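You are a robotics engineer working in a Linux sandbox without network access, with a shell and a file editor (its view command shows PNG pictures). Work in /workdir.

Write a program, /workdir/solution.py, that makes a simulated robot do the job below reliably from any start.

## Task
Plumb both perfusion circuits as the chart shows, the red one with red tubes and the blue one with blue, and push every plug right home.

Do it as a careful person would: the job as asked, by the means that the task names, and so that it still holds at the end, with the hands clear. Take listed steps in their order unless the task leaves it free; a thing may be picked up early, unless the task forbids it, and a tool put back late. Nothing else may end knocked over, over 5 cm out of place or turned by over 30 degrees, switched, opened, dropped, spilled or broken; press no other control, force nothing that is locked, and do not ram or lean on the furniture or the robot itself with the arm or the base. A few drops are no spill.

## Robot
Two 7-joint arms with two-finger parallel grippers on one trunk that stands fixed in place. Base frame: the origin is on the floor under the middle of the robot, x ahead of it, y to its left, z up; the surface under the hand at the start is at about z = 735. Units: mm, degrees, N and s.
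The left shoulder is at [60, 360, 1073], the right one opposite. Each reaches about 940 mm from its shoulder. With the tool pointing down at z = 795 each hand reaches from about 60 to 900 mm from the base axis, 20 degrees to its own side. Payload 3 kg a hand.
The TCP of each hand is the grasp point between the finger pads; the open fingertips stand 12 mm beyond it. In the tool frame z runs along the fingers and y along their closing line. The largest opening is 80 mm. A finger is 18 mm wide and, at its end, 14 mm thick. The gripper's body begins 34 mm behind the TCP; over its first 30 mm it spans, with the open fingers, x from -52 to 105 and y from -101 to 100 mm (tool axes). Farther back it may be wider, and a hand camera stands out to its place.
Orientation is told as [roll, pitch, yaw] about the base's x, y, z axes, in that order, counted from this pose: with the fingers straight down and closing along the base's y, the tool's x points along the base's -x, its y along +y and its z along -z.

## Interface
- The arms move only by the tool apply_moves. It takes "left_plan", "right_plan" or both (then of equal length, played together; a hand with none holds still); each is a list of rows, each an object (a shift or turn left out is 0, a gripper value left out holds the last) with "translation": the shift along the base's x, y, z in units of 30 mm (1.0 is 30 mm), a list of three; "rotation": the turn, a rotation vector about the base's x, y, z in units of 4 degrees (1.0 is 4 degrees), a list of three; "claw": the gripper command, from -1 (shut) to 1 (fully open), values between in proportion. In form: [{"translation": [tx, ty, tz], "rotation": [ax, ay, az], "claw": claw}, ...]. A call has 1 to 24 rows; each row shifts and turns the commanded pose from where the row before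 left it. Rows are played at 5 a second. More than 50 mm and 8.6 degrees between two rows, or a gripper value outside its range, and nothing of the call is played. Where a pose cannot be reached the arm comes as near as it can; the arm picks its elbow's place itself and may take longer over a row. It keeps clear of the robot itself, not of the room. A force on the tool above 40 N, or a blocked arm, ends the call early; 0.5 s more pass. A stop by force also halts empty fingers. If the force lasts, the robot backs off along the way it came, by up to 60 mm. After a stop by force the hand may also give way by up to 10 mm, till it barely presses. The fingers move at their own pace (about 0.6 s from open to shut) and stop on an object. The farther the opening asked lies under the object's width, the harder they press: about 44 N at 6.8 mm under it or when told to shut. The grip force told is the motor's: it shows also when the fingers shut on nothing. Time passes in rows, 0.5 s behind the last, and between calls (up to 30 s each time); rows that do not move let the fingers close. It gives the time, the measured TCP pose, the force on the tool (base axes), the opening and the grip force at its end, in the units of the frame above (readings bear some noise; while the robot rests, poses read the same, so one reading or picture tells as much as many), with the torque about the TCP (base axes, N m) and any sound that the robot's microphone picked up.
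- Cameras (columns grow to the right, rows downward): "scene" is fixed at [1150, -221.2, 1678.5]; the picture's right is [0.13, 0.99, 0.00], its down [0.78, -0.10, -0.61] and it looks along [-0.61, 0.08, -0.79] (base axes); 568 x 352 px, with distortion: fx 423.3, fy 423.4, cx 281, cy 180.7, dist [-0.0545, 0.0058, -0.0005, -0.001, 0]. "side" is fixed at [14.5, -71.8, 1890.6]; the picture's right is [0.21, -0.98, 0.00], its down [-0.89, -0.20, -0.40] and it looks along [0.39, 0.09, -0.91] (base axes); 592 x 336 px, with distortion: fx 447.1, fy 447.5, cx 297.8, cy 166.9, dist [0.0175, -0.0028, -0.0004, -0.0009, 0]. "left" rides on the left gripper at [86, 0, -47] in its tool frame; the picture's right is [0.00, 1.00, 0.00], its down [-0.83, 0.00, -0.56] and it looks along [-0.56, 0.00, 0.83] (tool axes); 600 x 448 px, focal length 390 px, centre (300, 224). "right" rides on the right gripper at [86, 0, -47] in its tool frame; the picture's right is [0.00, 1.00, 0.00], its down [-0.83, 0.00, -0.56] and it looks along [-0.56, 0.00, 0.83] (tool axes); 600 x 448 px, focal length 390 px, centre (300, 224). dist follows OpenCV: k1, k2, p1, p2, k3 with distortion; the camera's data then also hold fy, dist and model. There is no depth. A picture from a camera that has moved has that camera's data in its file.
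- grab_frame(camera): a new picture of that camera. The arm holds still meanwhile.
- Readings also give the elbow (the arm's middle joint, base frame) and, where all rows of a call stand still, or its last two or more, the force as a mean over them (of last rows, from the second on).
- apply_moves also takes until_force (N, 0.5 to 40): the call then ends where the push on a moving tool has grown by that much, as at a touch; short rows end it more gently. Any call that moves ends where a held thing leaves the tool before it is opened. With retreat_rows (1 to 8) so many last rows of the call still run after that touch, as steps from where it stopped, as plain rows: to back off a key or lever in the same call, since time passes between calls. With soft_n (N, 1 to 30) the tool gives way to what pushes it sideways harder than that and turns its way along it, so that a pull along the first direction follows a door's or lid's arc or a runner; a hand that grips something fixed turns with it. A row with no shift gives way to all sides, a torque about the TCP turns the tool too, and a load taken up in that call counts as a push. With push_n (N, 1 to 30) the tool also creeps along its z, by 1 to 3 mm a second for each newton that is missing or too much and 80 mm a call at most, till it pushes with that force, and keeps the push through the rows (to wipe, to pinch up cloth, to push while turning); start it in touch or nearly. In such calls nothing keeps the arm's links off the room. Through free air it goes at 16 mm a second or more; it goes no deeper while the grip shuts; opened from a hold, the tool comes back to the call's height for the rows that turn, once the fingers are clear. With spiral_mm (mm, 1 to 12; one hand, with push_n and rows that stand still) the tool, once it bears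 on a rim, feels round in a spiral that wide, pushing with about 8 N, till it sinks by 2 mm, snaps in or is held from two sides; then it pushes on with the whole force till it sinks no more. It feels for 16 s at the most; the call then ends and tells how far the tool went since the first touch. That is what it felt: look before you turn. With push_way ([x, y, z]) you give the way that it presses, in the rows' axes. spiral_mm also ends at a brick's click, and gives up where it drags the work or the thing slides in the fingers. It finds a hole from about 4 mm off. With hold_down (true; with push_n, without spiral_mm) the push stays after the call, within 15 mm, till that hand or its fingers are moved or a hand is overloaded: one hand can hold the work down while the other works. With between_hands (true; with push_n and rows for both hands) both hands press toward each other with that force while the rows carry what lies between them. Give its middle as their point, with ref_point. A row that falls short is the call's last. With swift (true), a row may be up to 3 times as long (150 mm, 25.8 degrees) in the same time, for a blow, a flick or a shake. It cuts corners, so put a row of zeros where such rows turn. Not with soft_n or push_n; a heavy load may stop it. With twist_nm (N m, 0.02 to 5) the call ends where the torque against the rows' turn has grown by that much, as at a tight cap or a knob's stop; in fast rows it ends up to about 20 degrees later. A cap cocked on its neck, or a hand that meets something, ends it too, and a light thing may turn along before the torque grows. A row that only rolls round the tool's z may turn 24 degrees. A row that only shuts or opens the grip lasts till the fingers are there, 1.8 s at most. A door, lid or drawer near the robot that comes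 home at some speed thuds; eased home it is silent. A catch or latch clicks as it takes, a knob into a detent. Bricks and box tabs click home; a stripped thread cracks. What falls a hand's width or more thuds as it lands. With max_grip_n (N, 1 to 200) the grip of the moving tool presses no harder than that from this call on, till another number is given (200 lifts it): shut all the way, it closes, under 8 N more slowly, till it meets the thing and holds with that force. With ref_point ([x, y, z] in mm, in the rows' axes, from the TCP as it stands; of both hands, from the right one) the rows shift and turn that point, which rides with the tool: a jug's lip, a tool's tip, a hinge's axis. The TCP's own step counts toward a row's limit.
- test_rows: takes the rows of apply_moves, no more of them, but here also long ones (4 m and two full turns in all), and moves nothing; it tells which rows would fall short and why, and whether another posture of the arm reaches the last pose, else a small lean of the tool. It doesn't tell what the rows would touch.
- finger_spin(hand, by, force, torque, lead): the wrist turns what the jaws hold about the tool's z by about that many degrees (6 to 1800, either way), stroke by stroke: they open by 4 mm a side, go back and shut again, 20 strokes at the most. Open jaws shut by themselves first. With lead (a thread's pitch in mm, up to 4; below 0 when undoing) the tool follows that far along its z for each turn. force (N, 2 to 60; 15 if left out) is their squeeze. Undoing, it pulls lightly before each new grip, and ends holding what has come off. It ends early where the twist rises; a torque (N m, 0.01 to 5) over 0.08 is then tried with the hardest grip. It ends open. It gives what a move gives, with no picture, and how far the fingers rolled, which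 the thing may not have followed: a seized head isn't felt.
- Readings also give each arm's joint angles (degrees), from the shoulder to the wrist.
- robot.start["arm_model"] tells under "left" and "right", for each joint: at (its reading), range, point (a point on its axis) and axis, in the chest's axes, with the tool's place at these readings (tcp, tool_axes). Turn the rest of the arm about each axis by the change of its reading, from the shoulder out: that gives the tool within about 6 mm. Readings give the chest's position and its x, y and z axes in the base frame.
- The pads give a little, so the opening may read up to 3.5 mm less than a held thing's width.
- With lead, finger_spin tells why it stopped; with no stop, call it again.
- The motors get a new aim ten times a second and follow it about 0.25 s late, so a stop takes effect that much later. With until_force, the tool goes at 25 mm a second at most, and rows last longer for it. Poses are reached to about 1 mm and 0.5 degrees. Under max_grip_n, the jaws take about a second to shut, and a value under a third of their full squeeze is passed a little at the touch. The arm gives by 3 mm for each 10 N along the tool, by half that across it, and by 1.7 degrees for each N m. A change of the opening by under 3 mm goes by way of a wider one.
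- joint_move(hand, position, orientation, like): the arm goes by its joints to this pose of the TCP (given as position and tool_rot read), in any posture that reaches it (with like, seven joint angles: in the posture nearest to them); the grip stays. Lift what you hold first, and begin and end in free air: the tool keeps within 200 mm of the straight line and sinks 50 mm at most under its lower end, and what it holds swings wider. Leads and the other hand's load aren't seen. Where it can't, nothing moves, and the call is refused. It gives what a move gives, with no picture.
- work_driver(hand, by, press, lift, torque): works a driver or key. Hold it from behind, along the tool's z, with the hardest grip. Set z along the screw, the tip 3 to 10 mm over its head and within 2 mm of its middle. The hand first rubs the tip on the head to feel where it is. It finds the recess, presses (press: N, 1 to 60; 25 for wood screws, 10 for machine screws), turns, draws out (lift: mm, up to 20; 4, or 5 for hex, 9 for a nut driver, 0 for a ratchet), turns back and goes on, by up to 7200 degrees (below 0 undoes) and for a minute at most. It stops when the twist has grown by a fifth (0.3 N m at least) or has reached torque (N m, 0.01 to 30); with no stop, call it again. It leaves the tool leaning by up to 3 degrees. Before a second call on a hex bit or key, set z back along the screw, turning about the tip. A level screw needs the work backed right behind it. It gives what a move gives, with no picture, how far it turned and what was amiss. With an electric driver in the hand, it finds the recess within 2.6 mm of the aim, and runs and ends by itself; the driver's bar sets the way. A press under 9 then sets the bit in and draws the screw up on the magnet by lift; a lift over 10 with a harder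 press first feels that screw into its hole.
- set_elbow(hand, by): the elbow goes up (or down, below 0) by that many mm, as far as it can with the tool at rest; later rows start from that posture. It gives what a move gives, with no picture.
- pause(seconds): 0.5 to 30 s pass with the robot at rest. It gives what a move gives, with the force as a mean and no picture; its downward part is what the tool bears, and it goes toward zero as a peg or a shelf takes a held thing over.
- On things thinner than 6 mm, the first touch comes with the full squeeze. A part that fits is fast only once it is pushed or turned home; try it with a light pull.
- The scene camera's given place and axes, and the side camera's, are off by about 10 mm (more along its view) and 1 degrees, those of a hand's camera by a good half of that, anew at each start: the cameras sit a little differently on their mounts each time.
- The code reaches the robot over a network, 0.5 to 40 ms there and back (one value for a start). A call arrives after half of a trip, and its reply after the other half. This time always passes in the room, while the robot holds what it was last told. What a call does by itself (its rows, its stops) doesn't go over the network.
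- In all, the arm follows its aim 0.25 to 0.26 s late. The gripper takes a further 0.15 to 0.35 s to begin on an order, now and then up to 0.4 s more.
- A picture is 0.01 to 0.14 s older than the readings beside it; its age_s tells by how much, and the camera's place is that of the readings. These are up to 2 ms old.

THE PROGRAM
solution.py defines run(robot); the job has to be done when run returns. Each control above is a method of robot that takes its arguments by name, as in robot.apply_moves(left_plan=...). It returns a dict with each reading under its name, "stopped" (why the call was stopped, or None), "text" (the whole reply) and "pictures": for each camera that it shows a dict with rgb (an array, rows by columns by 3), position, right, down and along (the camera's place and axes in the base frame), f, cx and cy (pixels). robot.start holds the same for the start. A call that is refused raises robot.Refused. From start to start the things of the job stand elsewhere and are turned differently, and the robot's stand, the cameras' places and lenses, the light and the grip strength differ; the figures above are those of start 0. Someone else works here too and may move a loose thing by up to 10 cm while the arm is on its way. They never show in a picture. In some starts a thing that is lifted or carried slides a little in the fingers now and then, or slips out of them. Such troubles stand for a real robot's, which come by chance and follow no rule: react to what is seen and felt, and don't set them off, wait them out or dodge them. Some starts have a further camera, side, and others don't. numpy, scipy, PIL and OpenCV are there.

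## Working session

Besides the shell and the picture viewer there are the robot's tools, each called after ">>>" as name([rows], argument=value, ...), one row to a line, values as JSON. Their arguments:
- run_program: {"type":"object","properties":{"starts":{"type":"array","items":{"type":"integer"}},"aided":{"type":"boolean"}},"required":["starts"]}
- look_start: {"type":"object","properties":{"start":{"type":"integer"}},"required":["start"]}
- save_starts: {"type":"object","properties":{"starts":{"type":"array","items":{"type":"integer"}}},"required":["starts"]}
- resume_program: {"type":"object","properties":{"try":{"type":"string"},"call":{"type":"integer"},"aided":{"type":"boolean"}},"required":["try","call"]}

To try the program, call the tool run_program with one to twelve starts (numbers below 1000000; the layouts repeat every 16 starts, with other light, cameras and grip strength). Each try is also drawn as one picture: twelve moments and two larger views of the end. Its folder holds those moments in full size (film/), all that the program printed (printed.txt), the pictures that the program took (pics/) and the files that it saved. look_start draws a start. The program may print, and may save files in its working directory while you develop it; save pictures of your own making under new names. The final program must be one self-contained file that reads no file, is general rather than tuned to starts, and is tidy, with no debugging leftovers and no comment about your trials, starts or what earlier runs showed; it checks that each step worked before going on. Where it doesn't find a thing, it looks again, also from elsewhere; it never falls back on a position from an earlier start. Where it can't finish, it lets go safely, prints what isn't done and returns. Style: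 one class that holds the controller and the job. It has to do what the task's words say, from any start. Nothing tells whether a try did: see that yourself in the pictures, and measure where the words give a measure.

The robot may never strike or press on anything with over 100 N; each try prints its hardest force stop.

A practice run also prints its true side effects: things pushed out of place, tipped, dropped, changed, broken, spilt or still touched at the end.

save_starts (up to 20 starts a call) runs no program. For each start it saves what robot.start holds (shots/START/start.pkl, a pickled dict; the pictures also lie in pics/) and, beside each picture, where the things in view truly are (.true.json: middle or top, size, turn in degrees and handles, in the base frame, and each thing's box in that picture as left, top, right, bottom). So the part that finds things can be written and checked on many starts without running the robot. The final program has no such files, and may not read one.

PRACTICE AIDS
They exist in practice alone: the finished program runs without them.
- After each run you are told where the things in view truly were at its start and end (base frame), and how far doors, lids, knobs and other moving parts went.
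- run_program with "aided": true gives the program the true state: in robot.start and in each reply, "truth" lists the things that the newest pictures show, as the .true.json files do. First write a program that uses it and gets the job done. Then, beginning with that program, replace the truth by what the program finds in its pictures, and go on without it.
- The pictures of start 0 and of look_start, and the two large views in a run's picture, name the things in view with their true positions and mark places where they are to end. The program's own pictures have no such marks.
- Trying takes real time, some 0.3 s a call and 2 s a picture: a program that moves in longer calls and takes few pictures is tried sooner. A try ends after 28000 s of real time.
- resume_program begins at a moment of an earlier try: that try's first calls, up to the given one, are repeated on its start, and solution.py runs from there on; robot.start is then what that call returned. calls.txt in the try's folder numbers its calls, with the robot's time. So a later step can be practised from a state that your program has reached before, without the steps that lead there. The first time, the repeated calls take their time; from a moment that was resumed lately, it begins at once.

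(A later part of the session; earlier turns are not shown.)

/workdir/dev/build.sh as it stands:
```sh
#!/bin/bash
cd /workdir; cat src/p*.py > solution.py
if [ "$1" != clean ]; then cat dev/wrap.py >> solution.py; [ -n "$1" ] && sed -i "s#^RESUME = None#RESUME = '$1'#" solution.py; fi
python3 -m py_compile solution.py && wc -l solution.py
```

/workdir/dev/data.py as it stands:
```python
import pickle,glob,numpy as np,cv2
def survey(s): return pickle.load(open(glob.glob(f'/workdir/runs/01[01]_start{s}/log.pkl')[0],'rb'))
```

```bash
cd /workdir; cat src/p5_job.py; cat dev/wrap.py
```

```text
    # ------------------------------------------------------------------ looking about

    def look(self, camera):
        time.sleep(0.3)
        return self.view(camera, self.act("grab_frame", camera=camera)["pictures"][camera])

    def look_from(self, hand, outlooks, count=None):
        """Pictures from the first few of these outlooks (place on the rig, distance, heading, tilt) in reach."""
        self.park(OTHER[hand])
        views = []
        for uvz, distance, heading, tilt in outlooks:
            turn = self.tool_axes(-UP, self.heading(hand, heading), tilt - CAMERA_TILT)
            pose = self.place(hand, uvz) - turn @ (distance * CAMERA_ALONG + CAMERA_AT), turn
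            if len(views) != count and self.clearance([pose], 80, aloft=True)[0] > 0 and self.go(hand, pose):
                views.append(self.look(hand))
        return views

    def park(self, hand):
        rest = np.array([330, self.origin[1] + 400 * SIDE[hand], 1130]), TOOL_DOWN
        if np.linalg.norm(self.pose(hand)[0] - rest[0]) > 30 and not self.go(hand, rest):
            raise RuntimeError(f"the {hand} arm cannot make room")

    def survey(self):
        """Finds the rig and measures its ports and the hand cameras."""
        for hand, side in SIDE.items():
            place, turn = self.pose(hand)
            self.follow(hand, [(place + 90 * UP, turn)])
            self.go(hand, (np.array([400.0, 340 * side - 40, 1130]), self.spin(np.eye(3)[0], -20 * side) @ TOOL_DOWN))
        overview = [self.look(camera) for camera in ("scene", *SIDE)]
        self.match_rig(overview)
        views = []
        for outlooks in RIG_OUTLOOKS:
            for hand in SIDE:
                views += self.look_from(hand, outlooks)
            if self.calibrate(views):
                return
            self.match_rig(overview + views)
        raise RuntimeError("the rig's ports were not found")

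    def free_plugs(self, hand, views):
        """The plugs of this hand's colour in the pictures that are not seated."""
        seats = [mouth - BODY_HALF * way for mouth, way in (self.port(*key) for key in self.seated)]
        return [plug for plug in self.find_plugs(views, COLOUR[hand])
                if plug.fit > 0.48 and all(np.linalg.norm(plug.centre - seat) > 15 for seat in seats)]

    def tube_fit(self, hand, views, anchor, plug):
        """How much of a tube between the plug in that port and this plug shows in the pictures, from 0 to 1."""
        root, way = self.tube_root(hand, anchor), self.port(hand, anchor)[1]
        collar = plug.tip - PLUG_LENGTH * plug.axis
        if np.linalg.norm(collar - root) > TUBE_LENGTH + 8:
            return 0.0
        t = np.linspace(0, 1, 36)[:, None]
        basis = [1, 5, 10, 10, 5, 1] * t ** np.arange(6) * (1 - t) ** np.arange(5, -1, -1)
        gaps = [cv2.distanceTransform((view.tint[COLOUR[hand]] < 0.35).astype(np.uint8), cv2.DIST_L2, 3)
                for view in views]
        leads = np.array([root, root - 44 * way, collar - 44 * plug.axis, collar])

        def trace(x):
            ends = np.tile(leads, (len(x), 1, 1))
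            curves = basis @ np.concatenate([ends[:, :2], x.reshape(-1, 2, 3), ends[:, 2:]], 1)
            seen = np.array([self.in_frame(view, curves) for view in views])
            misses = np.array([self.sample(view, gap, curves) for view, gap in zip(views, gaps)])
            return curves, seen, misses

        def score(x):
            curves, seen, misses = trace(x)
            length = np.linalg.norm(np.diff(curves, axis=1), axis=2).sum(1)
            return -np.where(seen, np.sqrt(np.minimum(misses, 30) + 1), 1.5).mean((0, 2)) - abs(length - TUBE_LENGTH) / 80

        start = (np.array([[2, 1], [1, 2]]) @ leads[1:3] / 3).ravel()
        tries = np.array([self.climb(score, start, [spread] * 6, 14) for spread in (15, 30, 50, 70)])
        _, seen, misses = trace(tries[np.argmax(score(tries))][None])
        return float(((seen & (misses < 2.5)).sum(0) >= np.maximum(seen.sum(0) * 0.6, 1)).mean())

    def look_at(self, hand, u, v, distance, bearings):
        return self.look_from(hand, [((u, v, 25), distance, *bearing) for bearing in bearings], 3)

    def find_tail(self, hand, anchor):
        """Yields, from ever more pictures, the free plug of the tube that is seated in that port, and the pictures."""
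        u, v, _ = PORTS[anchor]
        reach, tail = 220 if anchor.startswith("PUMP") else 160, np.radians(LAYS[anchor][0][1]) if anchor in LAYS else 0
        views = []
        for share, distance, bearings in ((anchor in LAYS, 290, BEARINGS), (0.5 * (anchor in LAYS), 360, BEARINGS[3:])):
            views += self.look_at(hand, u - share * reach * np.cos(tail), v + share * reach * np.sin(tail),
                                  distance, bearings)
            plugs = [plug for plug in self.free_plugs(hand, views)
                     if all(np.linalg.norm(plug.tip - other.tip) > 5 for other in self.loose[hand])]
            fits = [self.tube_fit(hand, views, anchor, plug) for plug in plugs]
            if plugs and max(fits) > 0.85:
                yield plugs[np.argmax(fits)], views

    def find_loose(self, hand):
        """Yields, for one area after another, the plugs of tubes that lie loose there and the pictures of them."""
        anchors = [port for link in LINKS for port, other in (link, link[::-1])
                   if (hand, port) in self.seated and (hand, other) not in self.seated]
        self.loose[hand] = []
        for area in [None] + SEARCH_AREAS:
            views = self.look_at(hand, *area, 320, BEARINGS) if area else self.look_from(hand, TABLE_OUTLOOKS)
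            plugs = [plug for plug in self.free_plugs(hand, views) if self.rig_distance(plug.centre) < 30
                     and all(self.tube_fit(hand, views, anchor, plug) < 0.85 for anchor in anchors)]
            self.loose[hand] += plugs
            yield plugs, views

    def inspect(self, hand):
        """Looks at every port of this hand's circuit and notes whether it is open or its plug is home or proud."""
        views = self.look_from(hand, RIG_OUTLOOKS[0] + RIG_OUTLOOKS[1])
        gaps = np.arange(-3, 8.1, 0.5)
        for key in product([hand], PORTS):
            mouth, way = self.port(*key)
            centres = mouth - (BODY_HALF + gaps[:, None]) * way
            fits = [self.plug_likeness(view, COLOUR[hand], centres, np.tile(way, (len(gaps), 1)))
                    for view in views if self.in_frame(view, centres[0], 18)]
            holes = [patch[2].max() for patch in (self.port_patch(view, key, 2) for view in views) if patch]
            if holes and np.median(holes) > 0.35:
                self.seated.discard(key)
            elif len(fits) > 1 and np.mean(fits, 0).max() > 0.2:
                gap = gaps[np.argmax(np.mean(fits, 0))]
                self.seated.add(key)
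                if gap > 2.7:
                    self.proud[key] = gap

    # ------------------------------------------------------------------ handling plugs

    def lag(self, hand):
        return self.aim[hand][0] - self.pose(hand)[0]

    def pick(self, hand, plan, views=None):
        """Takes the plug, after a close look if it is known from pictures; gives the grasp as made and the grip."""
        grasp = plan.grasp
        self.grasps_tried.append(grasp.pose)
        self.set_claw(hand, grasp.opening)
        if not self.travel(hand, plan.approach[0], plan.q):
            raise RuntimeError("there is no free way for the arm")
        self.move(hand, plan.approach[1:-1])
        if views:
            plug = self.fit_plug(views + [self.look(hand)], COLOUR[hand], grasp.plug.centre, grasp.plug.axis)
            if plug is None or plug.last_fit < 0.45 or np.linalg.norm(plug.tip - grasp.plug.tip) > 7:
                raise RuntimeError("the plug is not where it was seen")
            grasp = self.grasp(plug, grasp.side, grasp.slant, grasp.skew) or grasp
        place, turn = grasp.pose[0] + self.lag(hand), grasp.pose[1]
        self.move(hand, [(place - 22 * turn[:, 2], turn)])
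        if self.follow(hand, [(place, turn)], step=6, until_force=8) > 4.5:
            raise RuntimeError("something is in the fingers' way")
        self.trail = []
        if not 10 < self.set_claw(hand, 0) < 13.5:
            raise RuntimeError("the fingers did not close on one plug")
        grasp.pose = self.pose(hand)
        return grasp, self.grip_at(grasp, grasp.pose)

    def fetch(self, hand, plan, views):
        """Lifts a loose tube by a plug; gives the grip."""
        grasp, grip = self.pick(hand, plan, views)
        self.carry(hand, [(None, pose) for pose in self.lifting(grasp, plan.pitch)], slack=40)
        return grip

    def lower(self, hand, grip, lays):
        """Brings the tube that hangs from the hand down in one of these ways; gives the stance that it comes to."""
        for _ in range(3):
            route = self.plan_lowering(hand, grip, lays)
            if route and self.travel(hand, route.path[0], route.q):
                self.lays_tried[hand, route.lay] += 1
                self.carry(hand, route.waypoints)
                return route.stance
        raise RuntimeError("there is no free way to bring the tube down")

    def insert(self, hand, port, stance, grip):
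        """Feels the held plug into its port and pushes it till it snaps home."""
        mouth, way, side = stance
        for offset in (0, 4, -4):
            place, turn = self.holding(grip, mouth - 2.5 * way + offset * side, way, side)
            self.follow(hand, [(place + self.lag(hand), turn)], step=6, until_force=8)
            snaps = self.heard.count("snap")
            self.act("apply_moves", **{hand + "_plan": [{}] * 3}, push_n=14, push_way=way.tolist(), spiral_mm=4)
            place, turn = self.aim[hand] = self.pose(hand)
            if self.heard.count("snap") > snaps:
                self.seated.add((hand, port))
                self.trail, self.grasps_tried, self.shunned = [], [], []
                return
            self.move(hand, [(place - HOVER * way, turn)])
            if not self.holds(hand):
                break
        raise RuntimeError("the plug did not go in")

    def put_back(self, hand):
        """Takes a plug that is still held back along the way that it came."""
        for q, pose in self.trail[::-1]:
            if self.holds(hand) and (q is None or not self.swing(hand, q, pose)):
                self.follow(hand, [pose], 18, until_force=10)

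    def let_go(self, hand):
        """Opens the fingers and withdraws by the way that the arm can best follow."""
        self.set_claw(hand, OPENING)
        paths = [self.exit_path(hand, self.pose(hand), righting) for righting in (35, 0)]
        self.follow(hand, max((self.reachable(hand, path) for path in paths),
                              key=lambda steps: min(steps[-1][0][2] - paths[0][-1][0][2], -1)))

    # ------------------------------------------------------------------ the job

    def seat_first(self, hand, port):
        """Seats a loose tube's plug in this port, or shifts a tube that lies badly; False if none can be taken."""
        for plugs, views in self.find_loose(hand):
            grasps = [grasp for plug in plugs for grasp in self.grasps(plug, views, SLANTS)]
            if plan := self.plan_fetch(hand, grasps, self.port_lays(hand, port)):
                grip = self.fetch(hand, plan, views)
                self.insert(hand, port, self.lower(hand, grip, self.port_lays(hand, port)), grip)
                return True
            grasps += [grasp for plug in plugs for grasp in self.grasps(plug, views, STEEP_SLANTS)]
            if plan := self.plan_fetch(hand, grasps, self.table_lays(hand)):
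                self.lower(hand, self.fetch(hand, plan, views), self.table_lays(hand))
                return True
        return False

    def seat_second(self, hand, port, anchor):
        """Seats in this port the free end of the tube that is in the anchor port; False if it cannot be taken."""
        for plug, views in self.find_tail(hand, anchor):
            if plan := self.plan_arch(hand, port, anchor, self.grasps(plug, views, SLANTS)):
                _, grip = self.pick(hand, plan, views)
                self.carry(hand, [(None, plan.path[0]), *plan.waypoints])
                self.insert(hand, port, plan.stance, grip)
                return True
        return False

    def regrasp(self, hand, port, proud=0, lays=None):
        """Takes the plug that stands in this port; gives the plan and the grip."""
        self.seated.discard((hand, port))
        try:
            self.park(OTHER[hand])
            plan = self.plan_regrasp(hand, port, proud, lays)
            if plan is None:
                raise RuntimeError("the plug in the port is out of reach")
            return plan, self.pick(hand, plan)[1]
        except RuntimeError:
            self.seated.add((hand, port))
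            raise

    def unplug(self, hand, port):
        """Draws a tube's first plug out again and lays the tube on the table, to begin anew."""
        plan, grip = self.regrasp(hand, port, lays=self.port_lays(hand, port))
        self.carry(hand, [(None, plan.path[0]), *plan.waypoints])
        self.lower(hand, grip, self.table_lays(hand))

    def push_home(self, hand, port):
        plan, grip = self.regrasp(hand, port, self.proud[hand, port])
        del self.proud[hand, port]
        self.insert(hand, port, plan.stance, grip)

    def attempt(self, hand, port, other, number):
        """Does the next thing that this port needs, and lets go; False if there is nothing left to try."""
        try:
            if (hand, port) in self.proud:
                self.push_home(hand, port)
            elif (hand, other) not in self.seated:
                return port in LAYS and (self.seat_first(hand, port) or number == 1)
            elif (len(self.grasps_tried) > 2 or not self.seat_second(hand, port, other)) and other in LAYS:
                self.unplug(hand, other)
        except RuntimeError as setback:
            print(f"{COLOUR[hand]} {port}: {setback}")
            with suppress(RuntimeError):
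                self.put_back(hand)
        finally:
            self.let_go(hand)
        return True

    def open_steps(self):
        """The ports still to do, in their order, each with its hand and the port at the other end of its tube."""
        steps = []
        for link in LINKS:
            ends = (link, link[::-1])
            if link[0] == "PUMP OUT":
                steps += [(hand, *end) for end in ends for hand in SIDE]
            else:
                steps += [(hand, *end) for hand in SIDE for end in ends]
        return [step for step in steps if step[:2] not in self.seated or step[:2] in self.proud]

    def work(self):
        """Attempts the first open step till none is left; inspects the rig at the end and when a plug pops out."""
        attempts = Counter()
        while steps := [step for step in self.open_steps() if attempts[step] < ATTEMPTS]:
            attempts[steps[0]] += 1
            if not self.attempt(*steps[0], attempts[steps[0]]):
                attempts[steps[0]] = ATTEMPTS
            if "pop" in self.heard or not self.open_steps():
                self.heard.clear()
                for hand in SIDE:
                    with suppress(RuntimeError):
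                        self.inspect(hand)

    def plumb(self):
        try:
            self.survey()
            self.work()
        except RuntimeError as reason:
            print(f"Stopped: {reason}")
        for hand in SIDE:
            with suppress(RuntimeError):
                self.park(hand)
        undone = [f"{COLOUR[hand]} {port}" for hand, port, _ in self.open_steps()]
        print("Not done: " + ", ".join(undone) if undone else "Both circuits are plumbed and every plug is home.")


def run(robot):
    Plumber(robot).plumb()


import pickle, os, sys, traceback
np.set_printoptions(precision=1, suppress=True, linewidth=220)
RESUME = None
HOLDPICS = True
class Dev(Plumber):
    def __init__(s, robot):
        s.f = open('dev.txt', 'w'); s.n = 0; s.pics = []; s.stack = []; s.extra = {}
        if RESUME:
            Plumber.__init__(s, SimpleNamespace(start=pickle.load(open('/workdir/shots/0/start.pkl', 'rb')))); st = pickle.load(open(RESUME, 'rb')); s.__dict__.update(st); s.robot = robot; s.reading = robot.start
        else: Plumber.__init__(s, robot)
    def note(s, *a): print('[%d t%.0f]' % (s.n, s.reading['time']), *a, file=s.f, flush=True)
    def act(s, name, **kw):
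        try: r = Plumber.act(s, name, **kw); s.n += 1
        except s.robot.Refused as e: s.note('REFUSED', name, str(e)[:300], s.angles(kw.get('hand', 'left')).round(), np.round(kw.get('like', 0))); raise
        if name == 'grab_frame':
            d = dict(r['pictures'][kw['camera']]); d.update(cam=kw['camera'], n=s.n, tag='/'.join(s.stack), truth=r.get('truth'), state={k: v for k, v in s.reading.items() if k not in ('pictures', 'truth', 'arm_model')}, seated=set(s.seated), **s.extra)
            os.makedirs('log', exist_ok=True); pickle.dump(d, open('log/%04d.pkl' % s.n, 'wb')); s.truth = r.get('truth')
        else:
            ex = [l for l in r['text'].split('\n') if not l.startswith(('left_', 'right_', 'chest', 'time', 'stops so', 'truth', 'head pan')) and 'joints allow' not in l]
            if ex: s.note('   ', name, ex)
            if name == 'joint_move':
                e = np.abs(s.angles(kw['hand']) - kw['like']).max()
                if e > 12: s.note('    posture differs', s.angles(kw['hand']), np.array(kw['like']))
        return r
    def attempt(s, hand, port, other, number):
        pickle.dump({k: v for k, v in s.__dict__.items() if k not in ('robot', 'f', 'reading', 'pics')}, open('state%04d.pkl' % s.n, 'wb'))
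        s.note('=== seat', hand[0], port, '#%d' % number, 'cpu %.0f' % time.process_time()); s.extra = dict(step=(hand, port, other))
        return Plumber.attempt(s, hand, port, other, number)
    def put_back(s, hand):
        s.note('!!! setback', sys.exc_info()[1], 'w', s.reading[hand + '_grip_width']); s.look('scene'); s.look(hand); return Plumber.put_back(s, hand)
    def unplug(s, hand, port): s.note('!!! unplug'); return Plumber.unplug(s, hand, port)
    def table_lays(s, hand): s.note('table'); return Plumber.table_lays(s, hand)
    def inspect(s, hand):
        Plumber.inspect(s, hand); s.note('inspected', hand, sum(k[0] == hand for k in s.seated), s.proud)
    def calibrate(s, views):
        r = Plumber.calibrate(s, views); s.note('cal', r, len(views), s.origin, s.size); return r
    def find_plugs(s, views, colour):
        r = Plumber.find_plugs(s, views, colour); h = 'left' if colour == 'red' else 'right'
        s.note('  plugs', len(views), len(r)); s.note('#', ' '.join('%s%.2f' % (s.local(h, p.tip).round().astype(int), p.fit) for p in r)); return r
    def tube_fit(s, hand, views, anchor, plug):
        r = Plumber.tube_fit(s, hand, views, anchor, plug)
        if r: s.note('  tube', s.local(hand, plug.tip).round(), '%.2f/%.2f' % (r, plug.fit))
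        return r
    def choose(s, options, assess):
        t = time.process_time(); b = Plumber.choose(options, assess); h = s.extra['step'][0]; d = ''
        if b and hasattr(b, 'grasp'): d = '%s sl%d sk%d c%.0f p%s' % (s.local(h, b.grasp.plug.tip).round(), b.grasp.slant, b.grasp.skew, b.grasp.cost, getattr(b, 'pitch', ''))
        if b and hasattr(b, 'lay'): d += ' lay%s' % (b.lay,)
        elif b and hasattr(b, 'stance'): d += ' st%.0f' % np.degrees(np.arctan2(b.stance[2][1] * SIDE[h], -b.stance[2][0] if b.stance[1][2] < -.5 else b.stance[2][2]))
        s.note('  plan %d %.0fs' % (len(options), time.process_time() - t), d, b and 'lee%.0f' % b.leeway); return b
    def pick(s, hand, plan, views=None):
        g, grip = Plumber.pick(s, hand, plan, views); s.extra['grip'] = grip
        if HOLDPICS: s.look(hand)
        s.note('  picked %.2f' % getattr(g.plug, 'last_fit', 0), 'w', s.reading[hand + '_grip_width'], s.true_tip(hand, grip)); return g, grip
    def true_tip(s, hand, grip):
        T = [np.array(t['centre']) for t in (getattr(s, 'truth', None) or []) if t['name'] == COLOUR[hand] + ' plug']
        if not T: return ''
        p, R = s.pose(hand); a = np.radians(grip.slant); d = np.array([np.sin(a), 0, np.cos(a)]); n = np.array([np.cos(a), 0, -np.sin(a)])
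        e = (min(T, key=lambda c: np.linalg.norm(c - p)) - p) @ R + 15 * d - grip.tip
        return 'true %.1f %.1f' % (e @ d, e @ n) if np.linalg.norm(e) < 15 else ''
    def insert(s, hand, port, stance, grip):
        if HOLDPICS: s.look(hand)
        try: return Plumber.insert(s, hand, port, stance, grip)
        finally:
            p, R = s.pose(hand); e = p + R @ grip.tip - stance[0]
            s.note('  in %.1f %.1f %.1f' % (e @ stance[1], e @ stance[2], e @ R[:, 1]), 'w', s.reading[hand + '_grip_width'])
    def follow(s, hand, poses, *a, **kw):
        r = Plumber.follow(s, hand, poses, *a, **kw)
        if r > 4: s.note('    short', s.pose(hand)[0] - poses[-1][0], s.angles(hand).round(), s.reading[hand + '_force'])
        return r
def tagged(name):
    f = getattr(Dev, name)
    def g(s, *a, **k):
        s.stack.append(name)
        try: return f(s, *a, **k)
        finally: s.stack.pop()
    setattr(Dev, name, g)
for name in ('survey', 'seat_first', 'seat_second', 'unplug', 'put_back', 'pick', 'insert', 'inspect'):
    if hasattr(Dev, name): tagged(name)
def run(robot):
    d = Dev(robot)
    try: d.work() if RESUME else d.plumb()
    except Exception as e: traceback.print_exc(file=d.f); print("CRASH", repr(e))
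    d.note('END', len(d.seated), 'cpu %.0f' % time.process_time()); print('seated', len(d.seated), 'calls', d.n)
```

```bash
cd /workdir; dev/build.sh; cat dev/show.py dev/mont.py dev/load.py
```

```text
1238 solution.py
import sys,re
for f in sys.argv[1:]:
    print('#####',f); out=''
    for l in open(f+'/dev.txt'):
        l=l.rstrip()
        if "'heard: snap', 'stopped in row 3" in l and 'it sank and bears' in l: continue
        if 'posture differs' in l or '] # ' in l: continue
        l=re.sub(r'array\(|\)|\(|\'|"','',l); l=re.sub(r'\s+',' ',l).replace('[ ','[').replace('., ',' ').replace('. ',' ').replace(', ',' ').replace('.]',']')
        l=l.replace("the force on the tool changed by as much as was asked; the commanded pose now lies on the row's line as far along as the tool got".replace("'",''),'FORCE')
        m=re.match(r'\[(\d+) t\d+\] (.*)',l)
        if not m: out+='\n'+l; continue
        if m[2].startswith('==='): out+='\n'+m[1]+' '+m[2][9:]
        else: out+=' |'+m[2][:230]
    print(out)
import sys,pickle,glob,numpy as np,cv2
# mont.py run:n[+k] ... : montage of the logged pictures at or after call n
ims=[]
for a in sys.argv[1:]:
    run,n=a.split(':'); n,k=(n+'+1').split('+')[:2]
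    fs=[f for f in sorted(glob.glob(f'/workdir/runs/{run}/log/*')) if int(f[-8:-4])>=int(n)][:int(k)]
    for f in fs:
        d=pickle.load(open(f,'rb')); im=np.zeros((448,600,3),np.uint8); r=d['rgb'][:448,:600]; im[:r.shape[0],:r.shape[1]]=r
        cv2.putText(im,f"{run[-7:]} {d['n']} {d['cam']} {d['tag']}",(4,14),0,0.5,(255,255,0),1); ims.append(im)
c=min(3,len(ims)); ims+=[ims[0]*0]*(-len(ims)%c)
cv2.imwrite('/workdir/v/m.png',np.vstack([np.hstack(ims[i:i+c]) for i in range(0,len(ims),c)])[...,::-1])
import sys,time,glob,pickle; sys.path.insert(0,'/workdir/dev')
from data import *
SRC=''.join(open(f).read() for f in sorted(glob.glob('/workdir/src/p*.py')))
exec(SRC)
np.set_printoptions(precision=1,suppress=True,linewidth=200)
cal=pickle.load(open('/workdir/dev/cal.pkl','rb'))
ST0=pickle.load(open('/workdir/shots/0/start.pkl','rb'))
def offline(s):
    P=Plumber(SimpleNamespace(start=ST0)); P.origin,P.turn,P.mount,P.port_offset,P.balance,P.size=cal[s]; return P
def true_plugs(truth,colour):
    out=[]; tubes=[t for t in truth if t['name']==colour+' tube']
    for t in truth:
        if t['name']!=colour+' plug': continue
        c=np.array(t['centre']); tilt=np.radians(t['tilt']); a=np.radians(t['yaw']+90); hor=np.array([np.cos(a),np.sin(a),0])
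        cs=np.concatenate([x['corners'] for x in tubes]); e=cs[np.argmin(np.abs(np.linalg.norm(cs-c,axis=1)-21)+np.abs(np.cross(cs-c,hor)[:,2]))]
        if hor@(c-e)<0: hor=-hor
        d=hor*np.sin(tilt)-UP*np.cos(tilt); out.append(SimpleNamespace(tip=c+15*d,axis=d,centre=c-4*d,fit=1))
    return out
def restore(run,n):
    f=max(x for x in glob.glob(f'/workdir/runs/{run}/state*.pkl') if int(x[-8:-4])<=n)
    P=Plumber(SimpleNamespace(start=ST0)); P.__dict__.update(pickle.load(open(f,'rb'))); return P
def pic(run,n): return pickle.load(open(f'/workdir/runs/{run}/log/%04d.pkl'%n,'rb'))
def grip(sl):
    s,c=np.sin(np.radians(sl)),np.cos(np.radians(sl)); d=np.array([s,0,c]); n=np.array([c,0,-s])
    return SimpleNamespace(slant=sl,tip=(11.7+9*s+12*c)*d-(9*c+12*s-5.5)*n)
def tailplug(P,h,u,v,head,tilt=38):
    a=P.heading(h,head)*np.cos(np.radians(tilt))-UP*np.sin(np.radians(tilt)); tip=P.place(h,(u,v,1.3))
    return SimpleNamespace(tip=tip,axis=a,centre=tip-19*a)
```

>>> run_program(starts=[44,54,59,55], aided=true)

```text
start 44: the program ran to its end; ended at 1288 s after 698 calls; force stops 0; side effects: none; picture: runs/019_start44/film.png
truly, at the start (base frame, mm): red tube middle [684.0, 190.0, 739.0]; red plug middle [554.0, 198.0, 741.0], turned -94.0 degrees; red plug middle [815.0, 182.0, 741.0], turned -94.0 degrees; red tube middle [665.0, 254.0, 739.0]; red plug middle [536.0, 278.0, 741.0], turned -100.0 degrees; red plug middle [793.0, 230.0, 741.0], turned -100.0 degrees; red tube middle [618.0, 320.0, 739.0]; red plug middle [487.0, 328.0, 741.0], turned -93.0 degrees; red plug middle [748.0, 313.0, 741.0], turned -93.0 degrees; red tube middle [586.0, 358.0, 739.0]; red plug middle [455.0, 361.0, 741.0], turned -92.0 degrees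; red plug middle [717.0, 354.0, 741.0], turned -92.0 degrees; blue tube middle [653.0, -333.0, 739.0]; blue plug middle [526.0, -301.0, 741.0], turned -100.0 degrees; blue plug middle [775.0, -380.0, 741.0], turned -114.0 degrees; blue tube middle [679.0, -335.0, 740.0]
truly, at the end (base frame, mm): red tube middle [684.0, 190.0, 739.0]; red plug middle [553.0, 198.0, 741.0], turned -94.0 degrees; red plug middle [815.0, 182.0, 741.0], turned -94.0 degrees; red tube middle [566.0, 11.0, 838.0]; red plug middle [510.0, 40.0, 784.0], turned -46.0 degrees; red plug middle [595.0, 24.0, 792.0], turned 85.0 degrees; red tube middle [624.0, -23.0, 796.0]; red plug middle [595.0, -20.0, 792.0], turned -90.0 degrees; red plug middle [703.0, -9.0, 785.0], turned -89.0 degrees; red tube middle [684.0, 87.0, 835.0]; red plug middle [703.0, 39.0, 785.0], turned 90.0 degrees; red plug middle [735.0, 135.0, 830.0], turned 6.0 degrees; blue tube middle [684.0, -186.0, 836.0]; blue plug middle [735.0, -235.0, 830.0], turned -6.0 degrees; blue plug middle [702.0, -139.0, 785.0], turned -90.0 degrees; blue tube middle [559.0, -208.0, 873.0]
red CHIP OUT: something is in the fingers' way
red CHIP OUT: something is in the fingers' way
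red CHIP OUT: something is in the fingers' way
red CHIP OUT: something is in the fingers' way
red CHIP OUT: something is in the fingers' way
red CHIP OUT: something is in the fingers' way
red CHIP OUT: something is in the fingers' way
red CHIP OUT: something is in the fingers' way
red CHIP OUT: something is in the fingers' way
red CHIP OUT: something is in the fingers' way
Not done: red CHIP OUT, red WASTE
seated 14 calls 697

start 54: the program ran to its end; ended at 1101 s after 608 calls; force stops 0; side effects: none; picture: runs/019_start54/film.png
truly, at the start (base frame, mm): red tube middle [429.0, 121.0, 739.0]; red plug middle [298.0, 124.0, 741.0], turned -92.0 degrees; red plug middle [560.0, 117.0, 741.0], turned -92.0 degrees; red tube middle [452.0, 170.0, 739.0]; red plug middle [321.0, 165.0, 741.0], turned -88.0 degrees; red plug middle [583.0, 176.0, 741.0], turned -88.0 degrees; red tube middle [552.0, 227.0, 739.0]; red plug middle [422.0, 244.0, 741.0], turned -98.0 degrees; red plug middle [682.0, 209.0, 741.0], turned -98.0 degrees; red tube middle [508.0, 300.0, 739.0]; red plug middle [391.0, 359.0, 741.0], turned -117.0 degrees; red plug middle [625.0, 241.0, 741.0], turned -117.0 degrees; blue tube middle [461.0, -402.0, 739.0]; blue plug middle [330.0, -407.0, 741.0], turned -88.0 degrees; blue plug middle [592.0, -397.0, 741.0], turned -88.0 degrees; blue tube middle [521.0, -475.0, 739.0]
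truly, at the end (base frame, mm): red tube middle [535.0, -14.0, 836.0]; red plug middle [553.0, -61.0, 785.0], turned 90.0 degrees; red plug middle [585.0, 35.0, 830.0], turned 7.0 degrees; red tube middle [479.0, -116.0, 837.0]; red plug middle [553.0, -109.0, 785.0], turned 91.0 degrees; red plug middle [445.0, -120.0, 792.0], turned 91.0 degrees; red tube middle [417.0, -89.0, 837.0]; red plug middle [360.0, -60.0, 784.0], turned -32.0 degrees; red plug middle [445.0, -76.0, 792.0], turned 80.0 degrees; red tube middle [408.0, 8.0, 873.0]; red plug middle [455.0, 35.0, 830.0], turned 180.0 degrees; red plug middle [360.0, -4.0, 784.0], turned 124.0 degrees; blue tube middle [406.0, -314.0, 873.0]; blue plug middle [360.0, -296.0, 784.0], turned -127.0 degrees; blue plug middle [455.0, -335.0, 830.0], turned 133.0 degrees; blue tube middle [417.0, -211.0, 841.0]
Both circuits are plumbed and every plug is home.
seated 16 calls 605

start 59: the program ran to its end; ended at 1122 s after 621 calls; force stops 0; side effects: none; picture: runs/019_start59/film.png
truly, at the start (base frame, mm): red tube middle [427.0, 130.0, 739.0]; red plug middle [296.0, 131.0, 741.0], turned -90.0 degrees; red plug middle [558.0, 132.0, 742.0], turned -88.0 degrees; red tube middle [508.0, 131.0, 739.0]; red plug middle [380.0, 162.0, 741.0], turned -104.0 degrees; red plug middle [635.0, 101.0, 741.0], turned -103.0 degrees; red tube middle [505.0, 203.0, 739.0]; red plug middle [374.0, 201.0, 741.0], turned -89.0 degrees; red plug middle [636.0, 205.0, 741.0], turned -89.0 degrees; red tube middle [463.0, 311.0, 739.0]; red plug middle [340.0, 356.0, 741.0], turned -110.0 degrees; red plug middle [586.0, 266.0, 741.0], turned -110.0 degrees; blue tube middle [495.0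, -418.0, 739.0]; blue plug middle [364.0, -418.0, 741.0], turned -90.0 degrees; blue plug middle [626.0, -418.0, 741.0], turned -90.0 degrees; blue tube middle [516.0, -468.0, 739.0]
truly, at the end (base frame, mm): red tube middle [535.0, -14.0, 836.0]; red plug middle [553.0, -61.0, 785.0], turned 91.0 degrees; red plug middle [585.0, 35.0, 830.0], turned 5.0 degrees; red tube middle [408.0, 8.0, 873.0]; red plug middle [360.0, -4.0, 784.0], turned -57.0 degrees; red plug middle [455.0, 35.0, 830.0], turned -5.0 degrees; red tube middle [476.0, -127.0, 795.0]; red plug middle [553.0, -109.0, 785.0], turned 90.0 degrees; red plug middle [445.0, -120.0, 792.0], turned 91.0 degrees; red tube middle [415.0, -88.0, 839.0]; red plug middle [360.0, -60.0, 784.0], turned -32.0 degrees; red plug middle [445.0, -76.0, 792.0], turned 79.0 degrees; blue tube middle [408.0, -312.0, 872.0]; blue plug middle [455.0, -335.0, 830.0], turned -71.0 degrees; blue plug middle [360.0, -296.0, 784.0], turned 52.0 degrees; blue tube middle [534.0, -287.0, 836.0]
blue WASTE: the hand did not get where it was sent
Both circuits are plumbed and every plug is home.
seated 16 calls 618

start 55: the program ran to its end; ended at 1032 s after 591 calls; force stops 0; side effects: none; picture: runs/019_start55/film.png
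truly, at the start (base frame, mm): red tube middle [625.0, 202.0, 739.0]; red plug middle [494.0, 194.0, 741.0], turned -87.0 degrees; red plug middle [755.0, 209.0, 741.0], turned -87.0 degrees; red tube middle [580.0, 258.0, 739.0]; red plug middle [449.0, 251.0, 741.0], turned -88.0 degrees; red plug middle [711.0, 265.0, 741.0], turned -88.0 degrees; red tube middle [502.0, 255.0, 741.0]; red plug middle [374.0, 275.0, 741.0], turned -92.0 degrees; red plug middle [617.0, 198.0, 745.0], turned -127.0 degrees; red tube middle [500.0, 355.0, 739.0]; red plug middle [377.0, 401.0, 741.0], turned -111.0 degrees; red plug middle [623.0, 309.0, 741.0], turned -111.0 degrees; blue tube middle [627.0, -366.0, 739.0]; blue plug middle [497.0, -383.0, 741.0], turned -83.0 degrees; blue plug middle [757.0, -349.0, 741.0], turned -83.0 degrees; blue tube middle [596.0, -447.0, 739.0]
truly, at the end (base frame, mm): red tube middle [458.0, 57.0, 873.0]; red plug middle [410.0, 46.0, 784.0], turned -57.0 degrees; red plug middle [505.0, 85.0, 830.0], turned 0.0 degrees; red tube middle [522.0, -58.0, 808.0]; red plug middle [603.0, -59.0, 785.0], turned 90.0 degrees; red plug middle [495.0, -70.0, 792.0], turned 90.0 degrees; red tube middle [585.0, 37.0, 837.0]; red plug middle [603.0, -11.0, 785.0], turned 90.0 degrees; red plug middle [635.0, 85.0, 830.0], turned 6.0 degrees; red tube middle [467.0, -39.0, 837.0]; red plug middle [495.0, -26.0, 792.0], turned -98.0 degrees; red plug middle [410.0, -10.0, 784.0], turned 136.0 degrees; blue tube middle [459.0, -259.0, 874.0]; blue plug middle [410.0, -246.0, 784.0], turned -130.0 degrees; blue plug middle [505.0, -285.0, 830.0], turned 178.0 degrees; blue tube middle [467.0, -161.0, 838.0]
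Both circuits are plumbed and every plug is home.
seated 16 calls 591
```

```bash
cd /workdir; python3 dev/show.py runs/019_start44 | cut -c1-520
```

```text
##### runs/019_start44
 |cal False 8 [625.2 -50.7 735.5] 0.9998342062801788 |cal True 14 [625.2 -50.6 735.2] 1.0000887092949955
40 l PUMP IN #1 cpu 20 |plugs 3 7 |plan 444 6s [-186 411 6] sl50 sk0 c1 p25 lee14 |plan 3 0s lay15 0 -35 1 lee31 |picked 0.96 w 11.9 true 0.2 0.5 |plan 3 0s lay15 0 -35 1 lee33 |in 8.9 -0.6 -0.7 w 11.8
72 l FEED #1 cpu 37 |plugs 3 1 |tube [-191 80 12] 1.00/0.91 |plan 200 0s [-191 80 12] sl45 sk0 c0 p st100 lee33 |picked 0.99 w 12.7 true 0.2 0.4 |in 8.5 0.2 -0.4 w 12.7
104 r PUMP IN #1 cpu 52 |plugs 3 7 |plan 393 2s [164 335 7] sl55 sk0 c3 p45 lee15 |plan 3 0s lay15 0 -35 1 lee27 |picked 0.92 w 11.4 true 0.5 -0.1 |plan 3 0s lay15 0 -35 1 lee27 |in 9.0 1.5 -0.9 w 11.4
137 r FEED #1 cpu 65 |plugs 3 3 |tube [-193 89 14] 0.97/0.93 |plan 204 0s [-193 89 14] sl45 sk0 c0 p st100 lee32 |picked 0.98 w 12.7 true -0.5 -0.5 |in 8.4 -0.3 -1.1 w 12.7
169 l PUMP OUT #1 cpu 77 |plugs 3 5 |plan 264 4s [137 362 6] sl55 sk0 c2 p25 lee13 |plan 3 0s lay0 4 -35 1 lee31 |picked 0.95 w 11.9 true -0.4 0.5 |plan 3 0s lay0 4 -35 1 lee31 |in 9.0 -0.2 -0.6 w 12.0
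204 r PUMP OUT #1 cpu 93 |plugs 3 5 |plan 345 3s [-165 272 7] sl55 sk0 c2 p25 lee27 |plan 3 0s lay0 4 -35 1 lee23 |picked 0.88 w 12.0 |plan 3 0s lay0 4 -35 1 lee23 |in 10.1 0.2 -0.9 w 12.0
236 l TRAP IN #1 cpu 109 |plugs 3 1 |tube [-191 38 2] 1.00/0.92 |plan 156 0s [-191 38 2] sl45 sk0 c0 p st0 lee22 |picked 0.99 w 12.0 true -0.1 0.8 |in 8.3 -0.9 0.5 w 12.0
269 r TRAP IN #1 cpu 121 |plugs 3 2 |tube [-191 30 3] 1.00/0.93 |plan 156 0s [-191 30 3] sl45 sk0 c0 p st-0 lee19 |picked 0.99 w 12.2 |in 9.3 -0.1 0.3 w 12.2
303 l CHIP IN #1 cpu 133 |plugs 3 3 |plan 84 2s [-106 330 6] sl55 sk0 c2 p0 lee16 |plan 5 0s lay-45 95 45 1 lee21 |picked 0.98 w 11.7 true -0.7 0.5 |plan 5 0s lay-45 95 45 1 lee20 |in 8.4 -2.9 -0.1 w 11.6
336 l TRAP OUT #1 cpu 142 |plugs 3 2 |tube [-45 283 1] 1.00/0.89 |plan 205 0s [-45 283 1] sl45 sk0 c0 p st0 lee16 |picked 0.93 w 11.9 true 0.2 0.7 |in 7.8 -0.6 0.5 w 12.0
369 r CHIP IN #1 cpu 150 |plugs 3 3 |plan 192 2s [130 410 6] sl45 sk0 c0 p25 lee9 |plan 5 0s lay-60 95 45 1 lee25 |picked 0.98 w 12.0 |plan 5 0s lay-60 95 45 1 lee24 |in 7.3 -0.7 0.7 w 12.0
403 r TRAP OUT #1 cpu 164 |plugs 3 2 |tube [-85 287 1] 1.00/0.79 |plan 240 0s [-85 287 1] sl45 sk0 c0 p st-0 lee16 |picked 0.90 w 12.0 |in 8.7 -0.6 0.4 w 12.0
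437 l CHIP OUT #1 cpu 174 |plugs 3 2 |plan 0 0s None |table |plan 3 0s [-88 249 6] sl110 sk-30 c31 p45 lee21 |plan 16 0s lay420 0 -30 1 lee17 |apply_moves [stopped in row 5 left hand: FORCE] |short [-1.3 1.2 5.1] [1 34 21 139 27 -14 -45] [0.0 -0.5 -0.5] |!!! setback something is in the fingers way w 36.0
456 l CHIP OUT #2 cpu 182 |plugs 3 3 |plan 0 0s None |table |plan 3 0s [-88 248 6] sl110 sk-30 c37 p45 lee17 |plan 16 0s lay420 0 -30 1 lee16 |apply_moves [stopped in row 5 left hand: FORCE] |short [-1.7 1 5.6] [1 34 18 140 16 -13 -35] [-0.4 0.3 1.6] |!!! setback something is in the fingers way w 35.8
472 l CHIP OUT #3 cpu 188 |plugs 3 1 |plan 0 0s None |table |plan 3 0s [-88 249 6] sl110 sk-30 c43 p45 lee20 |plan 16 0s lay420 0 -30 1 lee16 |apply_moves [stopped in row 5 left hand: FORCE] |short [-1.8 1.3 6.9] [0 34 21 139 29 -14 -46] [-0.8 1.2 2.7] |!!! setback something is in the fingers way w 35.9
488 l CHIP OUT #4 cpu 194 |plugs 3 2 |plan 0 0s None |table |plan 3 0s [-88 248 6] sl110 sk-30 c49 p45 lee18 |plan 16 0s lay420 0 -30 1 lee17 |apply_moves [stopped in row 5 left hand: FORCE] |short [-2.7 0.7 5.7] [0 34 20 140 22 -15 -40] [0.2 1.2 0.4] |!!! setback something is in the fingers way w 35.8
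504 l CHIP OUT #5 cpu 200 |plugs 3 2 |plan 0 0s None |table |plan 3 0s [-88 248 6] sl110 sk-30 c55 p45 lee20 |plan 16 0s lay420 0 -30 1 lee17 |apply_moves [stopped in row 4 left hand: FORCE] |short [-2 1.5 6 ] [0 35 21 140 27 -15 -44] [-0.7 1.4 1.1] |!!! setback something is in the fingers way w 35.9
520 l CHIP OUT #6 cpu 206 |plugs 3 3 |plan 0 0s None |table |plan 3 0s [-88 248 6] sl110 sk-30 c61 p45 lee20 |plan 16 0s lay420 0 -30 1 lee16 |apply_moves [stopped in row 5 left hand: FORCE] |short [-1.2 1.9 4.6] [2 34 18 140 17 -13 -36] [-0.3 0.5 0.5] |!!! setback something is in the fingers way w 35.9
536 l CHIP OUT #7 cpu 213 |plugs 3 2 |plan 0 0s None |table |plan 3 0s [-88 249 6] sl110 sk-30 c67 p45 lee21 |plan 16 0s lay420 0 -30 1 lee16 |apply_moves [stopped in row 5 left hand: FORCE] |short [-2 1.4 6.1] [2 34 19 140 23 -13 -41] [-2.1 1.8 2.6] |!!! setback something is in the fingers way w 35.6
552 l CHIP OUT #8 cpu 219 |plugs 3 2 |plan 0 0s None |table |plan 3 0s [-88 248 6] sl110 sk-30 c73 p45 lee20 |plan 16 0s lay420 0 -30 1 lee16 |apply_moves [stopped in row 5 left hand: FORCE] |short [-0.9 1.5 4.7] [1 34 19 140 22 -13 -41] [-0.6 1.7 1.7] |!!! setback something is in the fingers way w 35.8
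568 l CHIP OUT #9 cpu 226 |plugs 3 2 |plan 0 0s None |table |plan 3 0s [-88 248 6] sl110 sk-30 c79 p45 lee20 |plan 16 0s lay420 0 -30 1 lee17 |apply_moves [stopped in row 5 left hand: FORCE] |short [-2.3 1.6 5.7] [2 34 19 140 22 -14 -40] [-0.4 0.4 0.0] |!!! setback something is in the fingers way w 35.8
584 l CHIP OUT #10 cpu 232 |plugs 3 2 |plan 0 0s None |table |plan 3 0s [-88 249 6] sl110 sk-30 c85 p45 lee21 |plan 16 0s lay420 0 -30 1 lee16 |apply_moves [stopped in row 5 left hand: FORCE] |short [-1.1 1.3 4.5] [0 34 20 140 24 -14 -43] [-0.3 1.5 0.5] |!!! setback something is in the fingers way w 35.2
600 l WASTE #1 cpu 239
602 r CHIP OUT #1 cpu 239 |plugs 3 2 |plan 12 1s [-94 300 7] sl70 sk0 c6 p0 lee45 |plan 7 0s None |plan 3 1s [-94 300 7] sl62 sk15 c12 p0 lee43 |plan 7 0s None |plan 0 0s None |table |plan 66 1s [-94 300 7] sl80 sk0 c8 p25 lee31 |plan 16 0s lay420 0 -30 1 lee20 |picked 0.87 w 11.9 |table |plan 16 0s lay420 0 -30 1 lee20
630 r CHIP OUT #2 cpu 250 |plugs 3 2 |plan 180 4s [125 417 5] sl55 sk0 c2 p25 lee11 |plan 7 0s lay-33 95 45 1 lee19 |picked 0.97 w 11.8 |plan 7 0s lay-33 95 45 1 lee19 |REFUSED joint_move it found no way there; nothing moved [-118 21 99 130 -136 -4 -71] [-88 -4 82 134 -59 27 4] |in 7.3 -0.5 0.7 w 11.8
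664 r WASTE #1 cpu 264 |plugs 3 1 |tube [-18 321 1] 1.00/0.92 |plan 184 0s [-18 321 1] sl45 sk0 c0 p st85 lee39 |picked 0.96 w 12.4 |in 8.4 -0.1 -0.9 w 12.3 |END 14 cpu 270
```

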